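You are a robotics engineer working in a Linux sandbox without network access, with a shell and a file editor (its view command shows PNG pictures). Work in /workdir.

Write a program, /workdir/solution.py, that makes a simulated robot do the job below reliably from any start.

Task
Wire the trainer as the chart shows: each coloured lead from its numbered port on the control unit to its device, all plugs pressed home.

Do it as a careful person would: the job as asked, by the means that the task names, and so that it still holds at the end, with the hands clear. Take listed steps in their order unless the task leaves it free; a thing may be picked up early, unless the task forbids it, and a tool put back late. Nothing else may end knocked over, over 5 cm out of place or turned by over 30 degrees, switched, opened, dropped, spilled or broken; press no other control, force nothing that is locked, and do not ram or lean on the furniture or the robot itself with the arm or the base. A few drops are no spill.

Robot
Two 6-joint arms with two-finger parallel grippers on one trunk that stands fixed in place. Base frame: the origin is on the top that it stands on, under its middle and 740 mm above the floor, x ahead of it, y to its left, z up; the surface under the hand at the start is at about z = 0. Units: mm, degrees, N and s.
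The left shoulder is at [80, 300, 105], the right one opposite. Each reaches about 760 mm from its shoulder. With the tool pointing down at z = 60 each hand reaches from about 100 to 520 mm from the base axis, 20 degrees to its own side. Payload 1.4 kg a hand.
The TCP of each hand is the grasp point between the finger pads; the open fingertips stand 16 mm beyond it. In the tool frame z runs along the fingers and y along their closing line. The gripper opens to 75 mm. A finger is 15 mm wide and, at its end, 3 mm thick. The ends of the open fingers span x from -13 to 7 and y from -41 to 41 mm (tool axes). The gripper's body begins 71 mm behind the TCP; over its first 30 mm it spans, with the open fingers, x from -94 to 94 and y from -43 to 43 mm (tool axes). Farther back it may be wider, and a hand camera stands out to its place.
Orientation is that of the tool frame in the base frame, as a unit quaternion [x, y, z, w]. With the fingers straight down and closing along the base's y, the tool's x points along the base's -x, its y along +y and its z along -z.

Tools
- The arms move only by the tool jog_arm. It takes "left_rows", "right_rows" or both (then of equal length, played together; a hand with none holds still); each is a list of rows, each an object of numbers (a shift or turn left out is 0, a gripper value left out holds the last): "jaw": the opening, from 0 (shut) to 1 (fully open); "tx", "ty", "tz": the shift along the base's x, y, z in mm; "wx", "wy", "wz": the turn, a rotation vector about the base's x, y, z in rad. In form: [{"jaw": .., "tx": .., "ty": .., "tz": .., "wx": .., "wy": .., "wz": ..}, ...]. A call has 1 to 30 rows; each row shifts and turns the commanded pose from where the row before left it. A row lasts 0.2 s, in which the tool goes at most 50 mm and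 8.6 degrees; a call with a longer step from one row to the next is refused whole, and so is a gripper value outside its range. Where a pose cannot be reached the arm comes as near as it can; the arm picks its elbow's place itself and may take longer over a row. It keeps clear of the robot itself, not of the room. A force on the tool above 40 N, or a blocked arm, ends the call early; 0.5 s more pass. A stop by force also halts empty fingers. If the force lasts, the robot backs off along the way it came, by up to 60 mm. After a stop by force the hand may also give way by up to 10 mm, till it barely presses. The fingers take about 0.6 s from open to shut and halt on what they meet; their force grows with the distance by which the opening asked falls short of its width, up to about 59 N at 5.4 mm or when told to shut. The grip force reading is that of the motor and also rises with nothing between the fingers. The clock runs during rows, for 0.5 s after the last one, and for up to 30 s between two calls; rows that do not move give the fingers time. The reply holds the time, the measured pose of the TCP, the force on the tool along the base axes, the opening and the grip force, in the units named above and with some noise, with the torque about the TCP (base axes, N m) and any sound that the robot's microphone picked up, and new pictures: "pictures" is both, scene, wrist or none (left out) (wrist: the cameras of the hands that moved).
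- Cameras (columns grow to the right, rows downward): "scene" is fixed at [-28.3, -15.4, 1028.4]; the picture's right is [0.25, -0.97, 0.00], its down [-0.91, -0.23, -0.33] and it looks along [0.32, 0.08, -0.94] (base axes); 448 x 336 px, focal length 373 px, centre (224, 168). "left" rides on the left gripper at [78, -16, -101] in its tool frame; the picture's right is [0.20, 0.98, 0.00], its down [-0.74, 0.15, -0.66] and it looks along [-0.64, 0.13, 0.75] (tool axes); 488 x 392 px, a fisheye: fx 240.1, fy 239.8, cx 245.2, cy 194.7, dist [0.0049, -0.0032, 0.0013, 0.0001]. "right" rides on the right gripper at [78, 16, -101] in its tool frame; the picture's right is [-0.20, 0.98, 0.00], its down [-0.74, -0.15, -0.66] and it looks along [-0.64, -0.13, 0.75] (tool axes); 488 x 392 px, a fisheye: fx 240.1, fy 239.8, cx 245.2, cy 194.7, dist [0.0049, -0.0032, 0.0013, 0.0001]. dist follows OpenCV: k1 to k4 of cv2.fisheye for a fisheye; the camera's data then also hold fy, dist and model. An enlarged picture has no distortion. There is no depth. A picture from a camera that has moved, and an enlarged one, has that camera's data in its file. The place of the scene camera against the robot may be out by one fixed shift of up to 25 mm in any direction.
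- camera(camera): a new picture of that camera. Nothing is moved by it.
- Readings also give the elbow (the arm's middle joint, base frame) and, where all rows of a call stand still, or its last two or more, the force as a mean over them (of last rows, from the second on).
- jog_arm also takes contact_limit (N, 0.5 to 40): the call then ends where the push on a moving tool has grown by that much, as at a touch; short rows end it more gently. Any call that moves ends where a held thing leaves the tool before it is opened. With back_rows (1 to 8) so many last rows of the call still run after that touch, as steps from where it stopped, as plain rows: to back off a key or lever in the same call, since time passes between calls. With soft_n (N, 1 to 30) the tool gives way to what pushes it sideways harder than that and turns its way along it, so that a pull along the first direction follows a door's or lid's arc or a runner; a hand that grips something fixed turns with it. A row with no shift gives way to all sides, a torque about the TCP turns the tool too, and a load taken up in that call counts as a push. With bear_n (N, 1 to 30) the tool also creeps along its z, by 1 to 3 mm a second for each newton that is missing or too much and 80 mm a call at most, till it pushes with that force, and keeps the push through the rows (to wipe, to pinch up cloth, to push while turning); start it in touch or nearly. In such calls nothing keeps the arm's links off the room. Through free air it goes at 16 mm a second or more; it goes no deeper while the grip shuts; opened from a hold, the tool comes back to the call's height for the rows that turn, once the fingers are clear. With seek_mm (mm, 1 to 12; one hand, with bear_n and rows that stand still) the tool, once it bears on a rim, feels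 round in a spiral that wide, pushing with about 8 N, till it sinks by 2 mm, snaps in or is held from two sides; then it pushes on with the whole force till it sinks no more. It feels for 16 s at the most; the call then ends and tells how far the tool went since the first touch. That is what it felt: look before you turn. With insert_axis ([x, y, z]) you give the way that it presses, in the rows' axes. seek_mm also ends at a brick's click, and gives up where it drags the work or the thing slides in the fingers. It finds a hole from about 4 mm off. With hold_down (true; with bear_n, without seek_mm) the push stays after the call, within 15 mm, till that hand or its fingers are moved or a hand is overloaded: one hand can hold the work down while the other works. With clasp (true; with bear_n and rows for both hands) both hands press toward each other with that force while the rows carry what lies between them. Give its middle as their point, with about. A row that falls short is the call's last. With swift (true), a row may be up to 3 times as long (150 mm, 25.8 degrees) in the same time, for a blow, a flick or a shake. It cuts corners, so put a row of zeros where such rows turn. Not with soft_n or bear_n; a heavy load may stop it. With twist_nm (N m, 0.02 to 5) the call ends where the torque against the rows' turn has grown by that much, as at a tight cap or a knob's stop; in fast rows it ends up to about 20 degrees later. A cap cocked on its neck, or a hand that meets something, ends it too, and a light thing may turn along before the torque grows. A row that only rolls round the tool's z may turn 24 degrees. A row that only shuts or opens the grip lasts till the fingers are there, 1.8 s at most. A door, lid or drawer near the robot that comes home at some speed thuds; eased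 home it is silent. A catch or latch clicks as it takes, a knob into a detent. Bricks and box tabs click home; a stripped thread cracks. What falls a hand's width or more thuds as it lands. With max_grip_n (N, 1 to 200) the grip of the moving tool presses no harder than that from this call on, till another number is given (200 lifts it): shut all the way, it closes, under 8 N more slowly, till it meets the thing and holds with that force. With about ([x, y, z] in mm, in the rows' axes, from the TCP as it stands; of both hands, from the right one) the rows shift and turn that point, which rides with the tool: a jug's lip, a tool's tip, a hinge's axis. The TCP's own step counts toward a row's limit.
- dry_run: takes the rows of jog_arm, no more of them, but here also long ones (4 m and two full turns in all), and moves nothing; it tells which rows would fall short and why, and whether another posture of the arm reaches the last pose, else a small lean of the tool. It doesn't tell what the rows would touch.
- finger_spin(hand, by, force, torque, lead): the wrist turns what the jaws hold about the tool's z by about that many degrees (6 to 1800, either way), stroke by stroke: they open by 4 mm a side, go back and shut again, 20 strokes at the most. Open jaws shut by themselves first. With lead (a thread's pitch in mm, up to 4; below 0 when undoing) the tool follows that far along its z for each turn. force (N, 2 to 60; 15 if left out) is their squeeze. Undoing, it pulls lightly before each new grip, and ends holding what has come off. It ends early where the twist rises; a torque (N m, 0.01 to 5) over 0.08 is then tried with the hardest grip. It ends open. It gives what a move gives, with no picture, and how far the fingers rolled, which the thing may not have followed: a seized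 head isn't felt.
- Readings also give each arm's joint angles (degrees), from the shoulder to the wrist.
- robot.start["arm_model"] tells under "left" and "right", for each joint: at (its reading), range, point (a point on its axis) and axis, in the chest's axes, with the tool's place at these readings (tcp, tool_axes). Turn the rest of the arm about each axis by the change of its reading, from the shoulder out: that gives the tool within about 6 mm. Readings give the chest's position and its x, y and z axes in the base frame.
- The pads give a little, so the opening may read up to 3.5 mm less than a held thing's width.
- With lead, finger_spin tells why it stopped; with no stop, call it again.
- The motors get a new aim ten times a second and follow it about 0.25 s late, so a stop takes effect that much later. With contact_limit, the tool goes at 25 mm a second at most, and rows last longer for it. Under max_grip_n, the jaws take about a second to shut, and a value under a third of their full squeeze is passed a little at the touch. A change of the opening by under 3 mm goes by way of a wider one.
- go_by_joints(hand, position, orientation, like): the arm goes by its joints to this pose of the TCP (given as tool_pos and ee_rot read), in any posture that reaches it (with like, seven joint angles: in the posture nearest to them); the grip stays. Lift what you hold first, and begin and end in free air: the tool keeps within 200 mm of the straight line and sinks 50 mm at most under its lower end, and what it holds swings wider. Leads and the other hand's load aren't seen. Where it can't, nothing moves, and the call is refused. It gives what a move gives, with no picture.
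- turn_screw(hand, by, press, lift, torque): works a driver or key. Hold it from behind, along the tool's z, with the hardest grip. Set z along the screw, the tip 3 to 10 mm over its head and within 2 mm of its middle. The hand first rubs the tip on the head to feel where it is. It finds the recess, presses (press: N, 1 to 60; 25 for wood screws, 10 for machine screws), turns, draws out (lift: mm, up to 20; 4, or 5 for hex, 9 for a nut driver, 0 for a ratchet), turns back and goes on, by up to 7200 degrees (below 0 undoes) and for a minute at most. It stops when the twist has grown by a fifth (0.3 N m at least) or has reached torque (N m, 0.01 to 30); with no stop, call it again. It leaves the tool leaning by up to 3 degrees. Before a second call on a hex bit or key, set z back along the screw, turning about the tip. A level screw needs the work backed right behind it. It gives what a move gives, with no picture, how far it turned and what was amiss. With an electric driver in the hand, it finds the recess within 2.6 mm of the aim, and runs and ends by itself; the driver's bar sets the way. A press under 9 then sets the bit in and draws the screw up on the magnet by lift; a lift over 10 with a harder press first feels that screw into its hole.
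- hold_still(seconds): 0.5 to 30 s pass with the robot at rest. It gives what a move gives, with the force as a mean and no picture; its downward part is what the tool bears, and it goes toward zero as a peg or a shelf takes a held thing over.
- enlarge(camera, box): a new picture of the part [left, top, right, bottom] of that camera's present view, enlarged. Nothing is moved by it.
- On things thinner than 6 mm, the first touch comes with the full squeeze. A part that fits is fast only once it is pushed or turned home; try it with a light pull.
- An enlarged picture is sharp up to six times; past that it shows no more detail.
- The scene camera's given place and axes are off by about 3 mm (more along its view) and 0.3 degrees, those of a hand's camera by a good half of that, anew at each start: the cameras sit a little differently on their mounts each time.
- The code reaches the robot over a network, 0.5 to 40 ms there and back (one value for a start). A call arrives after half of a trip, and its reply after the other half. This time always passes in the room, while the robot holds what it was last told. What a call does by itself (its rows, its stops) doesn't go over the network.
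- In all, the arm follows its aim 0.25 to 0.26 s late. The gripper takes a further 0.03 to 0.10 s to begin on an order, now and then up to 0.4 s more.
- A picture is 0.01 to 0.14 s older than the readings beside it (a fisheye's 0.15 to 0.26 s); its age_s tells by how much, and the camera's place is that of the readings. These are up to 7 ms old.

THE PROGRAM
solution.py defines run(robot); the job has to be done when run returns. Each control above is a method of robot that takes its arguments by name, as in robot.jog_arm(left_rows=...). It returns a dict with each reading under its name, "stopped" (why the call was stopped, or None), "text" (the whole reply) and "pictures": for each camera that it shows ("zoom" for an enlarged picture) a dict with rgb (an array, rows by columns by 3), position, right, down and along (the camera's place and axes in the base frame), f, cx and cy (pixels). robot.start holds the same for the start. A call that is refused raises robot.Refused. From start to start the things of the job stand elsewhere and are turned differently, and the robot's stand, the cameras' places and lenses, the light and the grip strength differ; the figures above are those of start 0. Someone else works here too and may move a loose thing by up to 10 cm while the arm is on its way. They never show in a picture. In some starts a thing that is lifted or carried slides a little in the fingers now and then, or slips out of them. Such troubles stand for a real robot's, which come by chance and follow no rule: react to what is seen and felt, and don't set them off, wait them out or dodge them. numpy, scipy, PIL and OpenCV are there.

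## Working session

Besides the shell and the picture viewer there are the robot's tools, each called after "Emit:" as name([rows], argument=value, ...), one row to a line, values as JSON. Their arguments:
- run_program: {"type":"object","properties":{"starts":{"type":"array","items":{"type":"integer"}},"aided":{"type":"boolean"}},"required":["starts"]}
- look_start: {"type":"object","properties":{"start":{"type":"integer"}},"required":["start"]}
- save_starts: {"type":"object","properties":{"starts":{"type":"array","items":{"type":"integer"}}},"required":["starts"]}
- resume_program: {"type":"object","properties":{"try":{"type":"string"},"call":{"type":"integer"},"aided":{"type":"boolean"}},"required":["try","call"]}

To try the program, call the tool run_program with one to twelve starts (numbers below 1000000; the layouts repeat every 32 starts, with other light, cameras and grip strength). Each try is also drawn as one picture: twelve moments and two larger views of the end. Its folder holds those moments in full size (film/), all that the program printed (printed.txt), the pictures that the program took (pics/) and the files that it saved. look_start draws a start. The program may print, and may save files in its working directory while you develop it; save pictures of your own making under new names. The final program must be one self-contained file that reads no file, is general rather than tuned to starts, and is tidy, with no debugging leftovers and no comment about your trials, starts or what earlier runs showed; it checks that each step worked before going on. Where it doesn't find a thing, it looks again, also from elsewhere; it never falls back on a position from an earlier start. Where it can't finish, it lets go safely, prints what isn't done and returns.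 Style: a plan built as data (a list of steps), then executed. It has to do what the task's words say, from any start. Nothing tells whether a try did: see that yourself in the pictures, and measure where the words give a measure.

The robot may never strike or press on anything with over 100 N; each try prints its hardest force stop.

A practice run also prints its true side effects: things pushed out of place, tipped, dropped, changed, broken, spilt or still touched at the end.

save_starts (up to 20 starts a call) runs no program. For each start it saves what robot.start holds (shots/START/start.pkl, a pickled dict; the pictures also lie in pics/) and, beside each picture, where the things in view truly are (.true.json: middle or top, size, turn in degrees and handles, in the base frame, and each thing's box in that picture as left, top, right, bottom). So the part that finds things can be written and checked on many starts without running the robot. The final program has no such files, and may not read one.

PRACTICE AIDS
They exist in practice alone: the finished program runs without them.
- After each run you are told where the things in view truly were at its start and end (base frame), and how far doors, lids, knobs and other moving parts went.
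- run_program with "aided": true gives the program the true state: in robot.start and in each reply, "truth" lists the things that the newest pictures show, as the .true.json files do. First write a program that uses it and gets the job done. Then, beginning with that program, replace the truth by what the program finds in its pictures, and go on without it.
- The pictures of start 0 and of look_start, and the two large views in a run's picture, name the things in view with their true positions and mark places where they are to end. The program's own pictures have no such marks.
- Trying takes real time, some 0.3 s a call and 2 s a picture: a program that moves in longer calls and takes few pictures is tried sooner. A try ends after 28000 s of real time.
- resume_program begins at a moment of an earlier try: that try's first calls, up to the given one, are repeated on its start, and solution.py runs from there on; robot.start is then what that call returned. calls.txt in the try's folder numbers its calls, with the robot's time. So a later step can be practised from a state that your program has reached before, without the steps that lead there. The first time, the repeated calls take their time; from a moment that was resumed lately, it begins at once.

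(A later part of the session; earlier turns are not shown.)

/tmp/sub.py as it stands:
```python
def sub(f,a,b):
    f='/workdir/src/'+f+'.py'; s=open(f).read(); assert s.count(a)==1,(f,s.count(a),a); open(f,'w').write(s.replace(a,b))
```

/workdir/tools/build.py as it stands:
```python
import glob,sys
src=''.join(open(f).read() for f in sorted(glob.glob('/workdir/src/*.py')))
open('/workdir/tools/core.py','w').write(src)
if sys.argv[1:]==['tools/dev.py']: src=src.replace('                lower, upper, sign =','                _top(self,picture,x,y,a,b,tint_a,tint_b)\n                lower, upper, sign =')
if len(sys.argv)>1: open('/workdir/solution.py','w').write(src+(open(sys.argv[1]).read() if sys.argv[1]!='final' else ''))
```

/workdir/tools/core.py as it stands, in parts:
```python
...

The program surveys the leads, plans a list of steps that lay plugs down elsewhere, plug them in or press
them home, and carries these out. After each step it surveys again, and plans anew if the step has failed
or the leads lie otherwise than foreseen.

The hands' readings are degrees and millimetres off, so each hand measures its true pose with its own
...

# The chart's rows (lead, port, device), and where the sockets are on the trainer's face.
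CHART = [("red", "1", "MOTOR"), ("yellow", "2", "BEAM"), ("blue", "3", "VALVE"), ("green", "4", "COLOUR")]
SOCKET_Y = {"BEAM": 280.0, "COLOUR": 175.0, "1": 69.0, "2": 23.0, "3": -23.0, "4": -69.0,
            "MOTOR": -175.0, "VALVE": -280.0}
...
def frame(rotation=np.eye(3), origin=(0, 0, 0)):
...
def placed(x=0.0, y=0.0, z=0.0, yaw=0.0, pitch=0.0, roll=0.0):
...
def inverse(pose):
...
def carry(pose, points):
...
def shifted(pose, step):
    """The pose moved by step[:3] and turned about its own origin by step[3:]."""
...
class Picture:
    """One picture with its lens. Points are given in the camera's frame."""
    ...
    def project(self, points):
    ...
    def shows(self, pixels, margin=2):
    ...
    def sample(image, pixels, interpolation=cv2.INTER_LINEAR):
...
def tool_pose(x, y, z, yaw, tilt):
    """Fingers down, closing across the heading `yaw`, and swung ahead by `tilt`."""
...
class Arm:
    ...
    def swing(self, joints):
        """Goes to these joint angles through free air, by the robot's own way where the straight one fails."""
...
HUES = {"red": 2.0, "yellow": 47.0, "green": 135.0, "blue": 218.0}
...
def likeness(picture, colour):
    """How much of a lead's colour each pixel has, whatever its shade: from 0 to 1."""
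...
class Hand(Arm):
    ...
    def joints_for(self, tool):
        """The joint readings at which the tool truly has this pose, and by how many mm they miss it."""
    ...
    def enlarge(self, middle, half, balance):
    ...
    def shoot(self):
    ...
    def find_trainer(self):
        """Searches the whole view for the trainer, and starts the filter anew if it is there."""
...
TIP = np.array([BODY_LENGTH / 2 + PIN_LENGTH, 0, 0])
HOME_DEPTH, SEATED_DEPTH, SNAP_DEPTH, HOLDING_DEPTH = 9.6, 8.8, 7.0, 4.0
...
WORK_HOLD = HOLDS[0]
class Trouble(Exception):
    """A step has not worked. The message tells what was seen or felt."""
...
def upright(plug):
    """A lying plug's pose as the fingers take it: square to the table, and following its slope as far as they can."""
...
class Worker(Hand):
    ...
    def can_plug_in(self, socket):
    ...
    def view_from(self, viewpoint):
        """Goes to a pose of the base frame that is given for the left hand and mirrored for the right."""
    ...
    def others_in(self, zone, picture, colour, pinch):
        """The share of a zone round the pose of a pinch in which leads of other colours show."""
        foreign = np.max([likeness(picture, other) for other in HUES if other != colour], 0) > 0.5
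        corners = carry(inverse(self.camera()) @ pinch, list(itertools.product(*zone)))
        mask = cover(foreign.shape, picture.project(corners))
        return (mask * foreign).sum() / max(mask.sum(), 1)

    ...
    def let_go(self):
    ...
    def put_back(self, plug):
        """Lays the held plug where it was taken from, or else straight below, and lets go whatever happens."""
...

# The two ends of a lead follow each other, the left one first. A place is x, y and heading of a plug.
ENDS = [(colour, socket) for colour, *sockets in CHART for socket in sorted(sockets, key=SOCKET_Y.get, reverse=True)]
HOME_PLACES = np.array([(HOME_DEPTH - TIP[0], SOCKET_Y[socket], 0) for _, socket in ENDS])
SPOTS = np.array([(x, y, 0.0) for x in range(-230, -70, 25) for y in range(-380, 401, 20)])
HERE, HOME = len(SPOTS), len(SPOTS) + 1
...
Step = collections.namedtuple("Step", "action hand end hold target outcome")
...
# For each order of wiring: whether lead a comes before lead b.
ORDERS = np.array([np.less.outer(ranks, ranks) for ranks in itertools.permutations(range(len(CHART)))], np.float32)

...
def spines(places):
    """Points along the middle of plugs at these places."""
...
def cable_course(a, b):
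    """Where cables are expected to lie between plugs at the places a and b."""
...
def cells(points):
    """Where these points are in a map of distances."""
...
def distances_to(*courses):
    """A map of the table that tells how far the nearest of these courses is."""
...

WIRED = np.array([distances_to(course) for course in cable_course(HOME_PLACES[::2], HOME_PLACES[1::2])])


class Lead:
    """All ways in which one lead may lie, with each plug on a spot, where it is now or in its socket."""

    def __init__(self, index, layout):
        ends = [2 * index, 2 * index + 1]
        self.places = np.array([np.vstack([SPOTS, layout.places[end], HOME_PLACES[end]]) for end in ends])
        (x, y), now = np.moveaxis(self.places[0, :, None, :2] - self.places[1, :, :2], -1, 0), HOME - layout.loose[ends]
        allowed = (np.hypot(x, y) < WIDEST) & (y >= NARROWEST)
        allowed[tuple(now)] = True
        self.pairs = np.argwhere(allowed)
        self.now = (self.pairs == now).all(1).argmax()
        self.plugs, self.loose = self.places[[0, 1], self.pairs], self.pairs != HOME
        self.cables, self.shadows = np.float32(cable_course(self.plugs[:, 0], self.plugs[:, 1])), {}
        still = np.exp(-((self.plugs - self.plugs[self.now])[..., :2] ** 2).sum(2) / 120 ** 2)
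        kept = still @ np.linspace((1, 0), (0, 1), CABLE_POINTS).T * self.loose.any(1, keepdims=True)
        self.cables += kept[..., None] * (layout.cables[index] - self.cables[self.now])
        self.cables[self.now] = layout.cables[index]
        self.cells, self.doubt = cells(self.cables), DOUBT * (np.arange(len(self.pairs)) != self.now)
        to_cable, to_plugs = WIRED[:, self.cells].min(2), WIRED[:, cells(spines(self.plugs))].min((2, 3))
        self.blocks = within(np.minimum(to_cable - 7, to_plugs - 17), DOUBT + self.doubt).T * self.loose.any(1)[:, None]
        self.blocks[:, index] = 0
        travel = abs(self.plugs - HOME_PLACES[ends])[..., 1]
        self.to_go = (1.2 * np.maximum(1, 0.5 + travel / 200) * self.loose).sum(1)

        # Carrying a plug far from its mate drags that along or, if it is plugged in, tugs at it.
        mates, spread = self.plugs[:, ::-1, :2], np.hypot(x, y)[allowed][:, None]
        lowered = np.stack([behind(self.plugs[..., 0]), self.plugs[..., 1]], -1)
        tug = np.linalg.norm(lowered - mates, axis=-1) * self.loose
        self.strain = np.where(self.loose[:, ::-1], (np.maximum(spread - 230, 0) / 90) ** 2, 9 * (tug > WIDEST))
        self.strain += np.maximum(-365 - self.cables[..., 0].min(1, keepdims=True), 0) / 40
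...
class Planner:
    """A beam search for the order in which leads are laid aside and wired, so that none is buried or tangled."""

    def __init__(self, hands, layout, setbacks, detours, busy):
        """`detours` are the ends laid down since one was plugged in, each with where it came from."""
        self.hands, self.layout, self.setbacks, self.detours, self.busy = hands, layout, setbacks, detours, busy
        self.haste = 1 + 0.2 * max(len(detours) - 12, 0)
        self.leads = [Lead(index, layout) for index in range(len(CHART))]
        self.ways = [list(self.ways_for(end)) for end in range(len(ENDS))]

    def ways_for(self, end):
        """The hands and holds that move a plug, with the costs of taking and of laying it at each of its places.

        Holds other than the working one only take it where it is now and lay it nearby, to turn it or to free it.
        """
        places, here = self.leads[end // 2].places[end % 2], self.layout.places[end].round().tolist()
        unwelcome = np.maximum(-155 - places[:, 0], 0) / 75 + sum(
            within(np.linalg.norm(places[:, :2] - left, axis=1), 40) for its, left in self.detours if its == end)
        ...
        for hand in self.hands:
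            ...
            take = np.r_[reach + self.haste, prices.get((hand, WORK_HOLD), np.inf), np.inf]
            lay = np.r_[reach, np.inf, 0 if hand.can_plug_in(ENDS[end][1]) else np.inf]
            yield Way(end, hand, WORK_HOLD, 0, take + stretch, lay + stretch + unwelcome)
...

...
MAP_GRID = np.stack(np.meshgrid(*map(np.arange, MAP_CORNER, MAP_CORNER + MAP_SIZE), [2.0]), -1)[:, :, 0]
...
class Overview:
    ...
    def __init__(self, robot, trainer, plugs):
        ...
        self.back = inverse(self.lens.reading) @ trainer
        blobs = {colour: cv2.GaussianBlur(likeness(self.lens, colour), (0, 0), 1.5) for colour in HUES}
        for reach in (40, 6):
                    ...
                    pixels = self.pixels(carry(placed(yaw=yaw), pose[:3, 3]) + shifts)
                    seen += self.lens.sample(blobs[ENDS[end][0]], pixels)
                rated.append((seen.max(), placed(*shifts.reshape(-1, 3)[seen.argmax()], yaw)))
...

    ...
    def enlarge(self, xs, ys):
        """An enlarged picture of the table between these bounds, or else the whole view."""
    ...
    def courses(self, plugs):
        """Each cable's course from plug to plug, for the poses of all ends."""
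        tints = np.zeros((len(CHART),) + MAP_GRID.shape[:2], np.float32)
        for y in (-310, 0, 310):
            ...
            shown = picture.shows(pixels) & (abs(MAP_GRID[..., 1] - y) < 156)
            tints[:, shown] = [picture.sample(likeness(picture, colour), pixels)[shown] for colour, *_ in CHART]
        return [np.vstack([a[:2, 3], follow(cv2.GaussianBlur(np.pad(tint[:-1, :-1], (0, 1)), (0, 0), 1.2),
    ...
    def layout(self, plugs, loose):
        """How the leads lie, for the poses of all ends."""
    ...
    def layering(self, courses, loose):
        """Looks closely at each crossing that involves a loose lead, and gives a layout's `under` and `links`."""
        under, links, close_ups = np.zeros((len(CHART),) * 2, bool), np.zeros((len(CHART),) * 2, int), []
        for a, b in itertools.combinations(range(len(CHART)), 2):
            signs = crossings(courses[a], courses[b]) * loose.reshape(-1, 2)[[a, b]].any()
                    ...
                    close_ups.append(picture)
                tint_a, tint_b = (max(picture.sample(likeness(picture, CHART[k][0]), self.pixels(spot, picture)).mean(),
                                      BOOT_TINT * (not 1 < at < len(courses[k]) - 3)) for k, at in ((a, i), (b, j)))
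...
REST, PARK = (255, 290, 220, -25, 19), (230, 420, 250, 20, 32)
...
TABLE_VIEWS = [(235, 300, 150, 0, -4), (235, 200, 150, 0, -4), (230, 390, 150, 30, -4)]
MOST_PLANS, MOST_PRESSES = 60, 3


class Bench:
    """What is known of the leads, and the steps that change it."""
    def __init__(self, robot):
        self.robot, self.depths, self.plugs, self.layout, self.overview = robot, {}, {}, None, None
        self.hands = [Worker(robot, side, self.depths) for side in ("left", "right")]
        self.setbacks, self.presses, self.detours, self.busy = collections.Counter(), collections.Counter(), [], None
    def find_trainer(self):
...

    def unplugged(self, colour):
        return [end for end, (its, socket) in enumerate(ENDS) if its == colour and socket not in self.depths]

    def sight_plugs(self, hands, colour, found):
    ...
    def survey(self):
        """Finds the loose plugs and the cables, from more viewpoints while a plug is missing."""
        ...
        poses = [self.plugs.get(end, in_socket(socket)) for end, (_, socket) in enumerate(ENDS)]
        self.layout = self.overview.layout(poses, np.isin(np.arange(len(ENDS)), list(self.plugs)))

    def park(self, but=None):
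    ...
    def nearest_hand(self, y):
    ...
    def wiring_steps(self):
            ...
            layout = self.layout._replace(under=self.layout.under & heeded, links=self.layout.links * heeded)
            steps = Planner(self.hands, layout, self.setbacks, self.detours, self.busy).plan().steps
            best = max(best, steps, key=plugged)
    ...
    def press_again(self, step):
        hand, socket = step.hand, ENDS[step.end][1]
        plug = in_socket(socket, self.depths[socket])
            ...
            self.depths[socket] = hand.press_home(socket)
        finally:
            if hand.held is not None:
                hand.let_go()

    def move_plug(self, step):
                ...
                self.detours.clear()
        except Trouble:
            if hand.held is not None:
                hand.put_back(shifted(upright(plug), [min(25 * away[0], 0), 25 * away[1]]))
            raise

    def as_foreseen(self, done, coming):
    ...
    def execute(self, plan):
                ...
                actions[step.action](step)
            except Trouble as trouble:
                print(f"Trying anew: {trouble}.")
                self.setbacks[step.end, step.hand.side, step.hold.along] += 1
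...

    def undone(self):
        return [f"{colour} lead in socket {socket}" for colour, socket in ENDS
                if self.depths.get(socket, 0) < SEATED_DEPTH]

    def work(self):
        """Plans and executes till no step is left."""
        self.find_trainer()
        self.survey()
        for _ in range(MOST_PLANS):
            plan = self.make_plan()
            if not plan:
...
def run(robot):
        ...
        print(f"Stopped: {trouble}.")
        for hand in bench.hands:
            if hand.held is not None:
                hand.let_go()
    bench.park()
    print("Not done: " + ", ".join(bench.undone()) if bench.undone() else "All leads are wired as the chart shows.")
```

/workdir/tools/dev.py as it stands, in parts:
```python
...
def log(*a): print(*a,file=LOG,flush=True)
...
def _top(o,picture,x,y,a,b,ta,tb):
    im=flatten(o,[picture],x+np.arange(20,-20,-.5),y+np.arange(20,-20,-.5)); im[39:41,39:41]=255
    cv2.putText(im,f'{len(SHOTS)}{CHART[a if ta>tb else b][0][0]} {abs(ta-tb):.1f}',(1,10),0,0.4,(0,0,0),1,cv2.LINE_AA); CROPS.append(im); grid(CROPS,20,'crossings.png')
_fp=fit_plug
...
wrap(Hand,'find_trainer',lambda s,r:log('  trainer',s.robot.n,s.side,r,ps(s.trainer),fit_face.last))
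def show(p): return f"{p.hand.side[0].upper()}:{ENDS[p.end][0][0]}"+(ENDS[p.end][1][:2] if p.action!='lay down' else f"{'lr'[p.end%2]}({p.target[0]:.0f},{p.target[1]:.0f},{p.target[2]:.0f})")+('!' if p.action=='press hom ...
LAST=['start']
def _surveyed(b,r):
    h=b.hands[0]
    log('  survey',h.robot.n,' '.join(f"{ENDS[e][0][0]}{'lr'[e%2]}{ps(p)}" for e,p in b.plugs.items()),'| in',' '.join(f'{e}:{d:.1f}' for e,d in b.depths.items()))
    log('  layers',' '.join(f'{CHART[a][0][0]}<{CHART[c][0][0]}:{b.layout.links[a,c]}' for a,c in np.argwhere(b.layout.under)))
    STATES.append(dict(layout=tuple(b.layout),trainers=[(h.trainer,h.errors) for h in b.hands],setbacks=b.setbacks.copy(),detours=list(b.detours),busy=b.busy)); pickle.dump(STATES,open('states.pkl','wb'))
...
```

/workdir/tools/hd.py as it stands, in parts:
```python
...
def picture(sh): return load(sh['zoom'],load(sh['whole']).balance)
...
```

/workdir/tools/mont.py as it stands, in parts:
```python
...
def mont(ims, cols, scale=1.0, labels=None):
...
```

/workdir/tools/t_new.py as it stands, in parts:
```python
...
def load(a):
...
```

View /workdir/view/a.png

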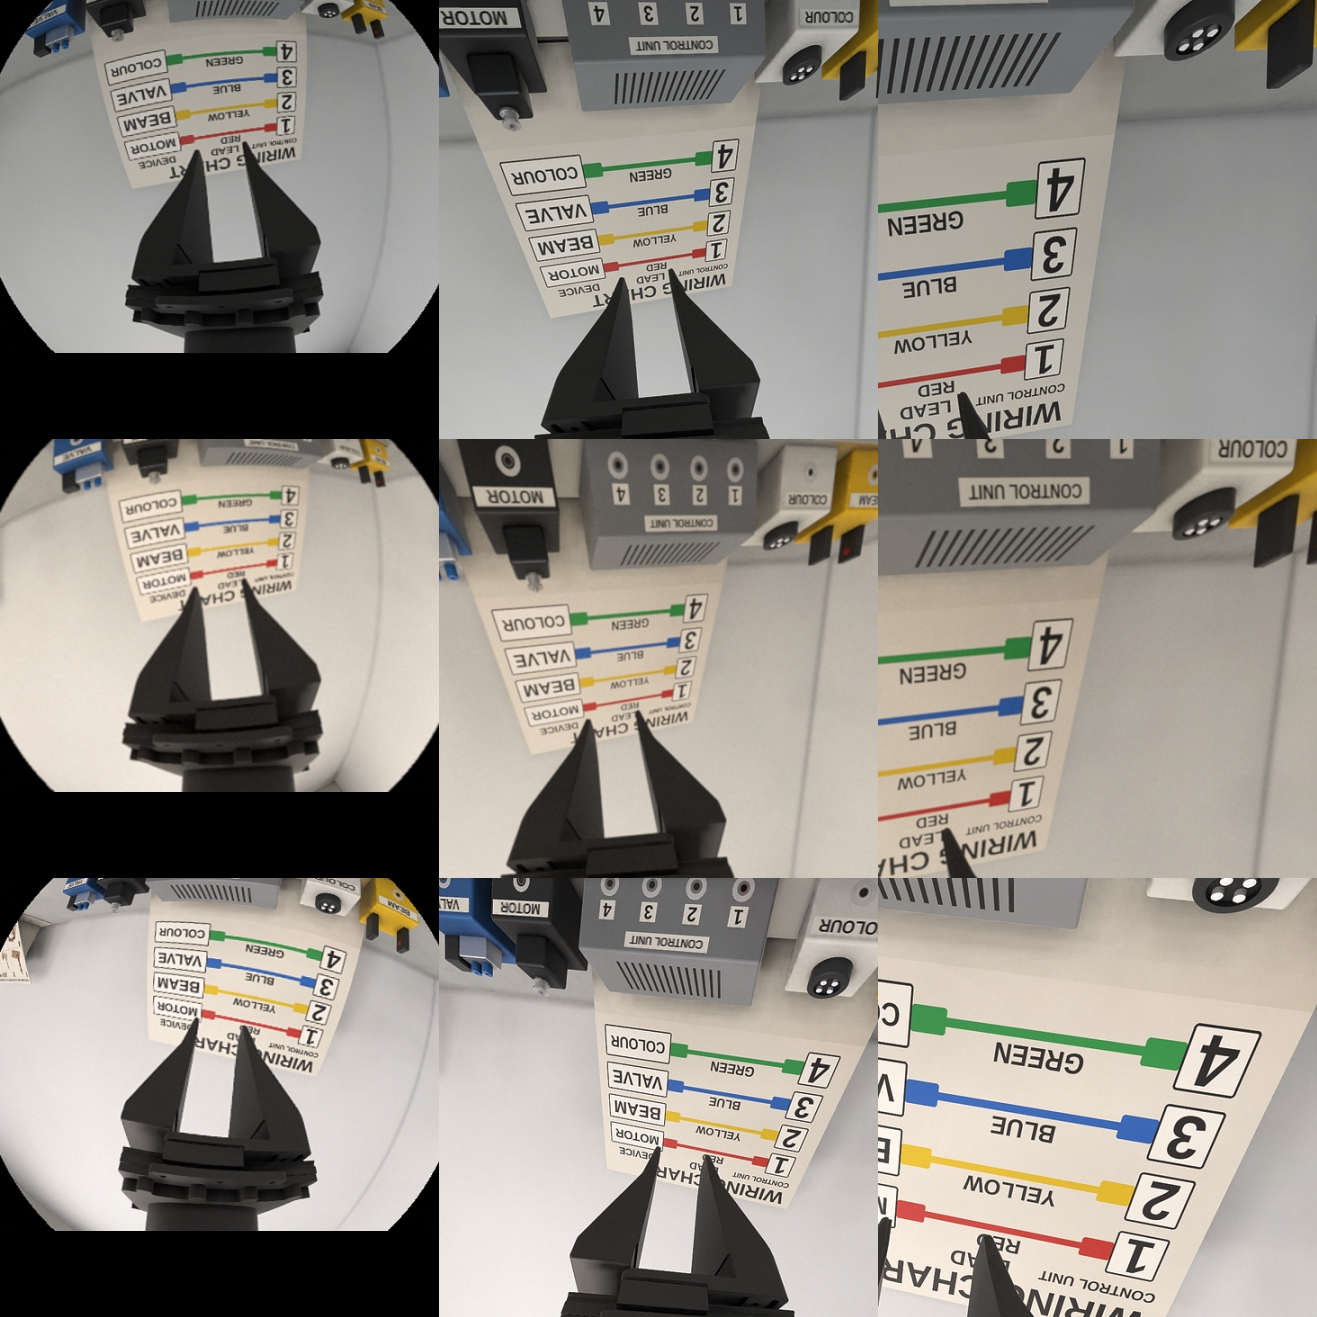

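```bash
cd /workdir && cat > src/d_read.py <<'E'


# ---------------------------------------------------------------- the chart

# The chart leans back behind the trainer. Its frame has x to the reader's right, y down and z into the sheet.
CHART_POSE = placed(195, 0, 200, -90, 0, -117)
CHART_GRID = np.stack(np.meshgrid(np.arange(-330.0, 330), np.arange(-160.0, 130), [0.0]), -1)[:, :, 0]
DRAWN_LEAD = 216.0  # The length of a lead as the chart draws it.
PORTS, DEVICES = ([name for name in SOCKET_Y if name.isdigit() == numbered] for numbered in (True, False))


def lettering(text, width, height):
    """Dark text that fills this size, on a bright ground with a margin."""
    ink = cv2.putText(np.zeros((120, 600), np.uint8), text, (20, 95), cv2.FONT_HERSHEY_SIMPLEX, 3, 255, 10)
    x, y, wide, high = cv2.boundingRect(ink)
    ink = cv2.resize(ink[y:y + high, x:x + wide], (width, height), interpolation=cv2.INTER_AREA)
    return -cv2.GaussianBlur(np.float32(np.pad(ink, 3)), (0, 0), 1.0)


def read_label(label, texts, widths, heights):
    """The text that a label's picture agrees with best, or None if it agrees with none."""
    scores = {text: max(cv2.matchTemplate(label, lettering(text, *size), cv2.TM_CCOEFF_NORMED).max()
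                        for size in itertools.product(widths, heights)) for text in texts}
    read_label.scores = scores
    return max(scores, key=scores.get) if max(scores.values()) > 0.5 else None


def read_chart(picture, camera):
    """For each colour the port and the device at the ends of the lead drawn in it. None unless all are read."""
    pixels = picture.project(carry(inverse(camera) @ CHART_POSE, CHART_GRID))
    sheet, chart = picture.sample(picture.grey, pixels), {}
    for colour in COLOURS:
        tinted = np.uint8(picture.shows(pixels) & (picture.sample(likeness(picture, colour), pixels) > 0.4))
        shapes = cv2.findContours(tinted, cv2.RETR_EXTERNAL, cv2.CHAIN_APPROX_NONE)[0]
        shape = max(shapes, key=lambda shape: cv2.boundingRect(shape)[2], default=np.zeros((1, 1, 2), np.int32))[:, 0]
        if np.ptp(shape[:, 0]) < 0.6 * DRAWN_LEAD:
            return None
        ends = np.array([shape[:, 0].min(), shape[:, 0].max()])
        left, right = np.c_[ends, np.polyval(np.polyfit(*shape.T, 1), ends)]
        along = (right - left) / DRAWN_LEAD
        grid = np.stack(np.meshgrid(np.arange(-62, 345), np.arange(-26, 27)), -1)
        row = cv2.GaussianBlur(Picture.sample(sheet, left + grid @ [along, (-along[1], along[0])] + 0.5), (0, 0), 0.7)
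        read_chart.rows.append(row)
        a = read_label(row[:, :62], PORTS, (13, 17, 21, 25), (26, 29, 32)); read_chart.scores.append(read_label.scores)
        b = read_label(row[:, -129:], DEVICES, range(68, 105, 3), (16, 19, 22)); read_chart.scores.append(read_label.scores)
        chart[colour] = a, b
    return chart if {socket for sockets in chart.values() for socket in sockets} == set(SOCKET_Y) else None
E
python3 /dev/stdin <<'E'
import sys; sys.path.insert(0,'/tmp')
from sub import sub
sub('d_plug','''HUES = {"red": 2.0, "yellow": 47.0, "green": 135.0, "blue": 218.0}
''','''HUES = {"red": 2.0, "yellow": 47.0, "blue": 218.0, "green": 135.0}
COLOURS = list(HUES)
''')
E
python3 tools/build.py && cat > tools/t_chart.py <<'E'
import pickle,cv2,glob,sys,numpy as np
from core import *
from mont import mont
ims=[];sheets=[]
WANT=['1','MOTOR','2','BEAM','3','VALVE','4','COLOUR']; own=[];marg=[]
for f in sorted(glob.glob(f'/workdir/runs/{sys.argv[1]}_start*/chart.pkl')):
  for d in pickle.load(open(f,'rb')):
    whole=Picture(d['raws'][0]); pic=Picture(d['raws'][1],whole.balance); read_chart.rows=[]; read_chart.scores=[]
    c=read_chart(pic,d['cam'])
    if c is None or sum(map(list,c.values()),[])!=WANT: print(f[-22:-10],d['side'],c,len(read_chart.rows))
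    if len(read_chart.scores)==8:
        own.append([s[w] for s,w in zip(read_chart.scores,WANT)]); marg.append([s[w]-max(v for k,v in s.items() if k!=w) for s,w in zip(read_chart.scores,WANT)])
        ims.append(cv2.cvtColor(np.vstack(read_chart.rows).clip(0,255).astype(np.uint8),cv2.COLOR_GRAY2BGR))
    sheets.append(pic.sample(pic.rgb,pic.project(carry(inverse(d['cam'])@CHART_POSE,CHART_GRID))).clip(0,255).astype(np.uint8)[...,::-1].copy())
np.set_printoptions(precision=2); print(len(own),'own min',np.min(own,0),'mean',np.mean(own,0),'\nmargin min',np.min(marg,0),'mean',np.mean(marg,0))
a=mont(sheets[::5][:4],2,1.0,['']*4); b=mont(ims[::4][:6] or sheets[:1],3,1.0,['']*6)
w=max(a.shape[1],b.shape[1]); cv2.imwrite('/workdir/view/a.png',np.vstack([np.pad(i,((0,0),(0,w-i.shape[1]),(0,0))) for i in (a,b)]))
E
cd tools && time python3 t_chart.py 054
```

```text
/054_start15 left None 4
/054_start31 left None 4
/054_start31 left None 4
/054_start31 right None 4
s/054_start8 right None 4
s/054_start8 right None 4
s/054_start8 left None 4
s/054_start8 left None 4
24 own min [0.72 0.49 0.84 0.82 0.76 0.87 0.7  0.85] mean [0.85 0.86 0.9  0.85 0.77 0.91 0.74 0.92] 
margin min [ 0.02 -0.03  0.08  0.37  0.05  0.46 -0.03  0.26] mean [0.14 0.33 0.19 0.4  0.07 0.48 0.02 0.31]
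real	0m20.261s
user	0m20.237s
sys	0m0.397s
```

View /workdir/view/a.png

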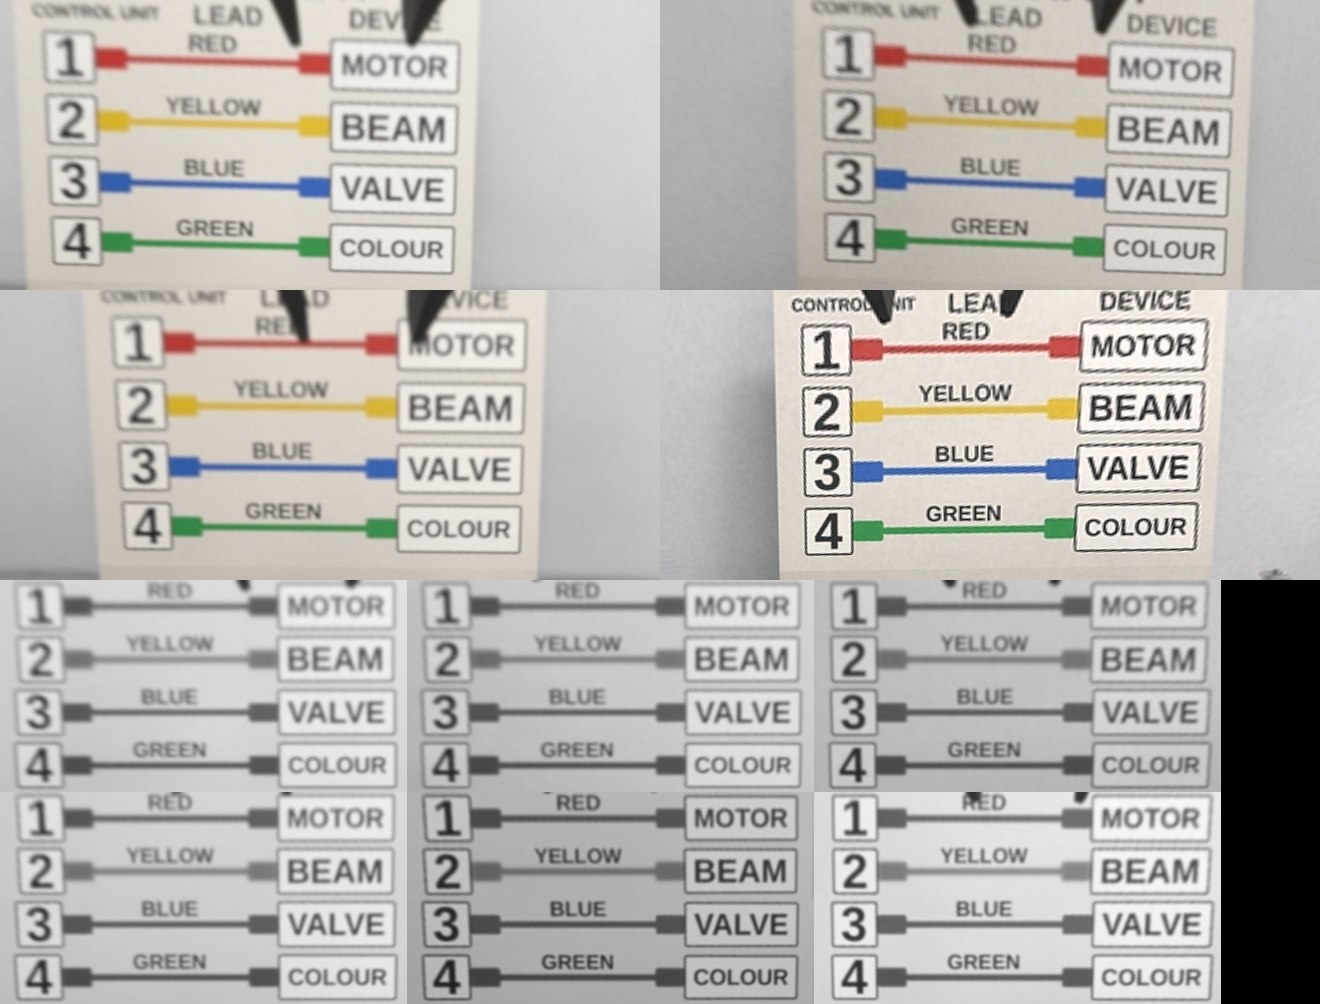

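```bash
cd /workdir && cat > src/d_read.py <<'E'


# ---------------------------------------------------------------- the chart

# The chart leans back behind the trainer. Its frame has x to the reader's right, y down and z into the sheet.
CHART_POSE = placed(195, 0, 200, -90, 0, -117)
CHART_GRID = np.stack(np.meshgrid(np.arange(-380.0, 380), np.arange(-170.0, 150), [0.0]), -1)[:, :, 0]
DRAWN_LEAD, PORT_ROOM, DEVICE_ROOM = 216, 56, 129
ROW_GRID = np.stack(np.meshgrid(np.arange(-PORT_ROOM, DRAWN_LEAD + DEVICE_ROOM), np.arange(-26, 27)), -1)
PORTS, DEVICES = ([name for name in SOCKET_Y if name.isdigit() == numbered] for numbered in (True, False))


def lettering(text, size, field):
    """Dark text of this width and height in the middle of a bright field."""
    ink = cv2.putText(np.zeros((120, 600), np.uint8), text, (20, 95), FONT, 3, 255, THICK)
    x, y, width, height = cv2.boundingRect(ink)
    ink = np.float32(cv2.resize(ink[y:y + height, x:x + width], size, interpolation=cv2.INTER_AREA))
    return -cv2.GaussianBlur(np.pad(ink, ((field[1] - size[1]) // 2,) * 2 and [((f - s) // 2,) * 2 for f, s in zip(field[::-1], size[::-1])]), (0, 0), 1.0)
FONT, THICK = 0, 10

def read_label(label, texts, widths, heights, field):
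    """The text that a label's picture agrees with best, or None if it agrees with none."""
    scores = {text: max(cv2.matchTemplate(label, lettering(text, size, field), cv2.TM_CCOEFF_NORMED).max()
                        for size in itertools.product(widths, heights)) for text in texts}
    read_label.scores = scores
    return max(scores, key=scores.get) if max(scores.values()) > 0.5 else None


def read_chart(picture, camera):
    """For each colour the port and the device at the ends of the lead drawn in it. None unless all are read."""
    pixels = picture.project(carry(inverse(camera) @ CHART_POSE, CHART_GRID))
    sheet, chart = cv2.GaussianBlur(picture.sample(picture.grey, pixels), (0, 0), 0.7), {}
    for colour in COLOURS:
        tinted = np.uint8(picture.shows(pixels) & (picture.sample(likeness(picture, colour), pixels) > 0.4))
        shapes = cv2.findContours(tinted, cv2.RETR_EXTERNAL, cv2.CHAIN_APPROX_NONE)[0]
        drawn = [shape[:, 0] for shape in shapes if 0.7 < cv2.boundingRect(shape)[2] / DRAWN_LEAD < 1.4]
        if len(drawn) != 1:
            return None
        x, y = drawn[0].T
        ends = np.array([x.min(), x.max()])
        left, right = np.c_[ends, np.polyval(np.polyfit(x, y, 1), ends)]
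        along = (right - left) / DRAWN_LEAD
        row = Picture.sample(sheet, left + ROW_GRID @ [along, (-along[1], along[0])] + 0.5)
        read_chart.rows.append(row)
        a = read_label(row[:, :PORT_ROOM], PORTS, range(12, 27, 2), (28, 30, 32), (32, 36)); read_chart.scores.append(read_label.scores)
        b = read_label(row[:, -DEVICE_ROOM:], DEVICES, range(84, 105, 4), (16, 20, 22), (104, 30)); read_chart.scores.append(read_label.scores)
        chart[colour] = a, b
    return chart if {socket for sockets in chart.values() for socket in sockets} == set(SOCKET_Y) else None
E
python3 tools/build.py && cd tools && for v in "0 10" "0 14" "2 12" "2 7"; do set -- $v; sed -i "s/^FONT, THICK = .*/FONT, THICK = $1, $2/" core.py; echo == $v; python3 t_chart.py 054; done
```

```text
== 0 10
/054_start26 left None 4
/054_start31 right None 4
24 own min [0.62 0.49 0.86 0.84 0.77 0.86 0.73 0.87] mean [0.82 0.86 0.91 0.87 0.79 0.91 0.77 0.93] 
margin min [-2.01e-04  7.47e-02  1.82e-01  3.54e-01  7.21e-02  3.90e-01  2.78e-02
  2.59e-01] mean [0.08 0.29 0.24 0.38 0.1  0.44 0.05 0.33]
== 0 14
/054_start26 left None 4
/054_start26 left None 4
24 own min [0.56 0.51 0.85 0.82 0.79 0.89 0.72 0.9 ] mean [0.82 0.9  0.88 0.85 0.82 0.91 0.76 0.94] 
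margin min [-0.06  0.08  0.16  0.31  0.1   0.4   0.02  0.24] mean [0.08 0.29 0.21 0.33 0.13 0.42 0.05 0.31]
== 2 12
/054_start26 left None 4
/054_start26 left None 4
24 own min [0.55 0.52 0.83 0.85 0.8  0.9  0.75 0.9 ] mean [0.83 0.9  0.86 0.87 0.82 0.92 0.79 0.94] 
margin min [-0.08  0.08  0.11  0.31  0.1   0.39  0.07  0.25] mean [0.08 0.28 0.17 0.34 0.13 0.43 0.09 0.31]
== 2 7
/054_start26 left None 4
/054_start26 left None 4
/054_start31 right None 4
24 own min [0.57 0.5  0.87 0.87 0.78 0.87 0.76 0.88] mean [0.83 0.87 0.92 0.89 0.81 0.91 0.8  0.94] 
margin min [-0.05  0.08  0.16  0.36  0.07  0.39  0.07  0.26] mean [0.1  0.27 0.22 0.39 0.1  0.44 0.1  0.34]
```

```bash
cd /workdir && cat > src/d_read.py <<'E'


# ---------------------------------------------------------------- the chart

# The chart leans back behind the trainer. Its frame has x to the reader's right, y down and z into the sheet.
# It has a row for each port, in their order: the port's number, a drawn lead and a label with the device's name.
CHART_POSE = placed(195, 0, 200, -90, 0, -117)
CHART_GRID = np.stack(np.meshgrid(np.arange(-380.0, 380), np.arange(-170.0, 150), [0.0]), -1)[:, :, 0]
LABEL_GRID = np.stack(np.meshgrid(np.arange(130), np.arange(-26, 27)), -1)
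DRAWN_LEAD_LENGTH = 216
PORTS, DEVICES = ([name for name in SOCKET_Y if name.isdigit() == numbered] for numbered in (True, False))


def lettering(text, width, height):
    """Dark text of this size in the middle of a bright label."""
    ink = cv2.putText(np.zeros((120, 600), np.uint8), text, (20, 95), cv2.FONT_HERSHEY_SIMPLEX, 3, 255, 12)
    x, y, wide, high = cv2.boundingRect(ink)
    ink = np.float32(cv2.resize(ink[y:y + high, x:x + wide], (width, height), interpolation=cv2.INTER_AREA))
    return -cv2.GaussianBlur(np.pad(ink, [[15 - height // 2], [52 - width // 2]]), (0, 0), 1.0)


def device_on(label):
    """The name that the picture of a label agrees with best, or None if it agrees with none."""
    score, name = max((cv2.matchTemplate(label, lettering(name, width, height), cv2.TM_CCOEFF_NORMED).max(), name)
                      for name in DEVICES for width in range(84, 105, 4) for height in (16, 20, 22))
    return name if score > 0.65 else None


def chart_in(picture, camera):
    """For each colour, the port and the device that its lead joins on the chart. None unless all are read."""
    pixels = picture.project(carry(inverse(camera) @ CHART_POSE, CHART_GRID))
    sheet, levels, devices = cv2.GaussianBlur(picture.sample(picture.grey, pixels), (0, 0), 0.7), {}, {}
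    for colour in COLOURS:
        tinted = np.uint8(picture.shows(pixels) & (picture.sample(likeness(picture, colour), pixels) > 0.4))
        shapes = cv2.findContours(tinted, cv2.RETR_EXTERNAL, cv2.CHAIN_APPROX_NONE)[0]
        drawn = [shape[:, 0] for shape in shapes if 0.7 < cv2.boundingRect(shape)[2] / DRAWN_LEAD_LENGTH < 1.4]
        if len(drawn) != 1:
            return None
        x, y = drawn[0].T
        left, right = ([end, np.polyval(np.polyfit(x, y, 1), end)] for end in (x.min(), x.max()))
        along = np.subtract(right, left) / DRAWN_LEAD_LENGTH
        label = Picture.sample(sheet, LABEL_GRID @ [along, (-along[1], along[0])] + right)
        levels[colour], devices[colour] = y.mean(), device_on(label)
    if set(devices.values()) != set(DEVICES):
        return None
    return {colour: (port, devices[colour]) for port, colour in zip(PORTS, sorted(COLOURS, key=levels.get))}
E
python3 /dev/stdin <<'E'
import sys; sys.path.insert(0,'/tmp')
from sub import sub
sub('a_base','''The program surveys the leads, plans a list of steps that lay plugs down elsewhere, plug them in or press
them home, and carries these out. After each step it surveys again, and plans anew if the step has failed
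or the leads lie otherwise than foreseen.
''','''The program reads the chart, surveys the leads, plans a list of steps that lay plugs down elsewhere, plug
them in or press them home, and carries these out. After each step it surveys again, and plans anew if the
step has failed or the leads lie otherwise than foreseen.
''')
sub('a_base','''# The chart's rows (lead, port, device), and where the sockets are on the trainer's face.
CHART = [("red", "1", "MOTOR"), ("yellow", "2", "BEAM"), ("blue", "3", "VALVE"), ("green", "4", "COLOUR")]
''','''# Where the sockets are on the trainer's face.
''')
sub('g_plan','''# The two ends of a lead follow each other, the left one first. A place is x, y and heading of a plug.
ENDS = [(colour, socket) for colour, *sockets in CHART for socket in sorted(sockets, key=SOCKET_Y.get, reverse=True)]
HOME_PLACES = np.array([(HOME_DEPTH - TIP[0], SOCKET_Y[socket], 0) for _, socket in ENDS])
''','''# Ends are numbered in the order of the leads' colours, the left one first. A place is x, y and heading of a plug.
LEADS, ENDS = range(len(COLOURS)), range(2 * len(COLOURS))
''')
sub('g_plan','itertools.permutations(range(len(CHART)))','itertools.permutations(LEADS)')
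sub('g_plan','''WIRED = np.array([distances_to(course) for course in cable_course(HOME_PLACES[::2], HOME_PLACES[1::2])])
''','''class Wiring:
    """What the chart asks for: each end's colour, socket and place, and the distances to each wired lead."""

    def __init__(self, chart):
        self.ends = [(colour, socket) for colour in COLOURS
                     for socket in sorted(chart[colour], key=SOCKET_Y.get, reverse=True)]
        self.homes = np.array([(HOME_DEPTH - TIP[0], SOCKET_Y[socket], 0) for _, socket in self.ends])
        self.distances = np.array([distances_to(course) for course in cable_course(self.homes[::2], self.homes[1::2])])
''')
sub('g_plan','def __init__(self, index, layout):','def __init__(self, index, layout, wiring):')
sub('g_plan','layout.places[end], HOME_PLACES[end]])','layout.places[end], wiring.homes[end]])')
sub('g_plan','''        to_cable, to_plugs = WIRED[:, self.cells].min(2), WIRED[:, cells(spines(self.plugs))].min((2, 3))
''','''        to_cable = wiring.distances[:, self.cells].min(2)
        to_plugs = wiring.distances[:, cells(spines(self.plugs))].min((2, 3))
''')
sub('g_plan','abs(self.plugs - HOME_PLACES[ends])','abs(self.plugs - wiring.homes[ends])')
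sub('g_plan','''    def __init__(self, hands, layout, setbacks, detours, busy):
        """`detours` are the ends laid down since one was plugged in, each with where it came from."""
        self.hands, self.layout, self.setbacks, self.detours, self.busy = hands, layout, setbacks, detours, busy
''','''    def __init__(self, hands, wiring, layout, setbacks, detours, busy):
        """`detours` are the ends laid down since one was plugged in, each with where it came from."""
        self.hands, self.wiring, self.layout = hands, wiring, layout
        self.setbacks, self.detours, self.busy = setbacks, detours, busy
''')
sub('g_plan','[Lead(index, layout) for index in range(len(CHART))]','[Lead(index, layout, wiring) for index in LEADS]')
sub('g_plan','for end in range(len(ENDS))]','for end in ENDS]')
sub('g_plan','can_plug_in(ENDS[end][1])','can_plug_in(self.wiring.ends[end][1])')
sub('g_view','blobs[ENDS[end][0]]','blobs[COLOURS[end // 2]]')
sub('g_view','(0, 0), 1.5) for colour in HUES}','(0, 0), 1.5) for colour in COLOURS}')
sub('g_view','np.zeros((len(CHART),) + MAP_GRID','np.zeros((len(LEADS),) + MAP_GRID')
sub('g_view','for colour, *_ in CHART]','for colour in COLOURS]')
sub('g_view','np.zeros((len(CHART),) * 2, bool), np.zeros((len(CHART),) * 2, int), []','np.zeros((len(LEADS),) * 2, bool), np.zeros((len(LEADS),) * 2, int), []')
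sub('g_view','itertools.combinations(range(len(CHART)), 2)','itertools.combinations(LEADS, 2)')
sub('g_view','likeness(picture, CHART[k][0])','likeness(picture, COLOURS[k])')
sub('f_work','for other in HUES if other','for other in COLOURS if other')
s=open('/workdir/src/h_run.py').read()
s=s.replace('for colour in HUES','for colour in COLOURS').replace('ENDS[step.end]','self.wiring.ends[step.end]').replace('enumerate(ENDS)','enumerate(self.wiring.ends)').replace('socket in ENDS','socket in self.wiring.ends').replace('HOME_PLACES[end]','self.wiring.homes[end]').replace('np.isin(np.arange(len(ENDS)), list(self.plugs))','np.isin(ENDS, list(self.plugs))').replace('Planner(self.hands, layout,','Planner(self.hands, self.wiring, layout,')
open('/workdir/src/h_run.py','w').write(s)
sub('h_run','''MOST_PLANS, MOST_PRESSES = 60, 3
''','''# The same in the trainer frame.
CHART_VIEWS = [(-120, 80, 300, -15, 67), (-150, 140, 270, -20, 73), (-130, 100, 310, -30, 62)]
MOST_PLANS, MOST_PRESSES = 60, 3
''')
sub('h_run','''        self.robot, self.depths, self.plugs, self.layout, self.overview = robot, {}, {}, None, None
''','''        self.robot, self.depths, self.plugs = robot, {}, {}
        self.wiring = self.layout = self.overview = None
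''')
sub('h_run','''    def unplugged(self, colour):
        return [end for end, (its, socket) in enumerate(self.wiring.ends) if its == colour and socket not in self.depths]
''','''    def read_chart(self):
        """Looks at the chart from one viewpoint after another till all its rows are read."""
        nearest = self.nearest_hand(0)
        hands = sorted(self.hands, key=lambda hand: hand is not nearest)
        for hand, (x, y, z, yaw, tilt) in itertools.product(hands, CHART_VIEWS):
            self.park(but=hand)
            hand.swing(hand.joints_for(tool_pose(x, hand.sign * y, z, hand.sign * yaw, tilt))[0])
            whole, camera = hand.shoot(), hand.camera()
            middle = whole.project(carry(inverse(camera), CHART_POSE[:3, 3]))
            chart = chart_in(hand.enlarge(middle, 150, whole.balance), camera)
            if chart:
                print("The chart shows: " + ", ".join(f"{colour} from port {port} to {device}"
                                                      for colour, (port, device) in chart.items()))
                return Wiring(chart)
        raise Trouble("the chart cannot be read")

    def unplugged(self, colour):
        return [end for end, (its, socket) in enumerate(self.wiring.ends)
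                if its == colour and socket not in self.depths]
''')
sub('h_run','''        pressing = [Step("press home", self.nearest_hand(SOCKET_Y[socket]), end, WORK_HOLD, self.wiring.homes[end],
                         self.layout.places) for end, (_, socket) in enumerate(self.wiring.ends)
''','''        pressing = [Step("press home", self.nearest_hand(SOCKET_Y[socket]), end, WORK_HOLD, self.wiring.homes[end],
                         self.layout.places) for end, (_, socket) in enumerate(self.wiring.ends)
''')
sub('h_run','''        hand, (colour, socket), covered = step.hand, self.wiring.ends[step.end], self.layout.under[step.end // 2].any()
''','''        hand, covered = step.hand, self.layout.under[step.end // 2].any()
        colour, socket = self.wiring.ends[step.end]
''')
sub('h_run','''        except Trouble:
            if hand.held is not None:
                hand.put_back(shifted(upright(plug), [min(25 * away[0], 0), 25 * away[1]]))
            raise
''','''        finally:
            if hand.held is not None:
                hand.put_back(shifted(upright(plug), [min(25 * away[0], 0), 25 * away[1]]))
''')
sub('h_run','''            except Trouble as trouble:
                print(f"Trying anew''','''            except (Trouble, self.robot.Refused) as trouble:
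                print(f"Trying anew''')
sub('h_run','''    def undone(self):
''','''    def undone(self):
        if self.wiring is None:
            return [f"{colour} lead" for colour in COLOURS]
''')
sub('h_run','''        self.find_trainer()
        self.survey()
''','''        self.find_trainer()
        self.wiring = self.wiring or self.read_chart()
        self.survey()
''')
sub('h_run','''        for hand in bench.hands:
            if hand.held is not None:
                hand.let_go()
    bench.park()''','''    bench.park()''')
E
grep -n "CHART\b\|HOME_PLACES\|WIRED\b\|ENDS" src/*.py; sed -i 's/CHART\[a if ta>tb else b\]\[0\]\[0\]/COLOURS[a if ta>tb else b][0]/; s/CHART\[a\]\[0\]\[0\]/COLOURS[a][0]/; s/CHART\[c\]\[0\]\[0\]/COLOURS[c][0]/; s/ENDS\[p.end\]\[0\]\[0\]/COLOURS[p.end\/\/2][0]/; s/ENDS\[p.end\]\[1\]/WIRING[0].ends[p.end][1]/; s/ENDS\[e\]\[0\]\[0\]/COLOURS[e\/\/2][0]/' tools/dev.py; python3 - <<'E'
s=open('/workdir/tools/dev.py').read()
s=s.replace("LAST=['start']","LAST=['start']; WIRING=[None]\nwrap(Bench,'read_chart',lambda b,r:(WIRING.__setitem__(0,r),log('CHART',b.robot.n,r.ends)))")
open('/workdir/tools/dev.py','w').write(s)
E
grep -n "ENDS\|CHART" tools/dev.py tools/t_new.py tools/t_fb.py; python3 tools/build.py; awk 'length>120' tools/core.py; python3 -m pyflakes tools/core.py 2>&1 | head; cat tools/t_fb.py
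```

```text
src/g_plan.py:6:LEADS, ENDS = range(len(COLOURS)), range(2 * len(COLOURS))
src/g_plan.py:14:SWITCHING, HALF_WIRED, COVERING, COVERED, CLEARING = 0.6, 2.5, 1.0, 3.0, 3.5
src/g_plan.py:199:        self.ways = [list(self.ways_for(end)) for end in ENDS]
src/g_plan.py:271:        costs += HALF_WIRED * (lead.loose[lies].sum(1) == 1) * (not draft.under[mine].any())
src/g_view.py:6:PACE, BENDS = 5.0, np.linspace(-24, 24, 9)
src/g_view.py:14:        tips = np.repeat(courses[:, -1], len(BENDS), 0)
src/g_view.py:15:        tips[:, 2] += np.tile(BENDS, len(courses))
src/g_view.py:17:        scores = (scores[:, None] - (BENDS / 34) ** 2).ravel() - 0.3
src/g_view.py:23:        courses, scores = np.concatenate([courses[kept // len(BENDS)], tips[kept, None]], 1), scores[kept]
src/h_run.py:101:        self.layout = self.overview.layout(poses, np.isin(ENDS, list(self.plugs)))
src/h_run.py:209:            if (any("pop" in hand.sounds for hand in self.hands) or len(self.depths) == len(ENDS)
tools/dev.py:56:wrap(Bench,'read_chart',lambda b,r:(WIRING.__setitem__(0,r),log('CHART',b.robot.n,r.ends)))
tools/t_new.py:4:def show(plan): return ' '.join(f"{p.hand.side[0].upper()}:{ENDS[p.end][0][0]}"+(ENDS[p.end][1][:2] if p.action=='plug in' else f"{'lr'[p.end%2]}({p.target[0]:.0f},{p.target[1]:.0f})")+('' if p.hold==WORK_HOLD else str(tuple(p.hold))) for p in plan)
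tools/t_new.py:32:              (f'{len(d.steps)} paid {d.paid:.1f} sc {d.score:.1f}' if d.steps else a+' '+' '.join(f'{CHART[a][0][0]}<{CHART[c][0][0]}' for a,c in np.argwhere(L.under)))) for d in chain[:-1]]
python3.13: No module named pyflakes
from t_new import *
def f(a):
    hands,L,st=load(a)
    b=Bench.__new__(Bench); b.hands,b.layout,b.setbacks,b.detours,b.busy=hands,L,st['setbacks'],st['detours'],st.get('busy')
    t0=time.time(); S=b.wiring_steps()
    return f"{a} loose {L.loose.sum()} plugged {sum(s.action=='plug in' for s in S)} {time.time()-t0:.0f}s {show(S)}"
if __name__=='__main__':
    import multiprocessing as mp
    for r in mp.Pool(2).imap(f,sys.argv[1:]): print(r,flush=True)
```

```bash
cd /workdir && cat > tools/x_chart.py <<'E'

_dev=device_on; SC=[]
def device_on(label):
    r=sorted((max(cv2.matchTemplate(label, lettering(n,w,h), cv2.TM_CCOEFF_NORMED).max() for w in range(84,105,4) for h in (16,20,22)) for n in DEVICES))
    SC.append((r[-1],r[-1]-r[-2])); return _dev(label)
_ci=chart_in; SEEN=[]
WANT={'red':('1','MOTOR'),'yellow':('2','BEAM'),'blue':('3','VALVE'),'green':('4','COLOUR')}
def chart_in(p,c):
    SC.clear(); r=_ci(p,c); m=np.min(SC,0) if SC else (0,0)
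    print(('ok' if r==WANT else 'NONE' if r is None else 'WRONG')+f'{len(SC)}:{m[0]:.2f}/{m[1]:.2f}',end=' '); SEEN.append(r)
    return r if len(SEEN)==6 else None
def run(robot):
    b=Bench(robot); b.find_trainer()
    try: b.read_chart()
    except Trouble as t: print(t)
    for h in b.hands: h.view_from(REST)
E
python3 tools/build.py tools/x_chart.py
```

```text
(no output)
```

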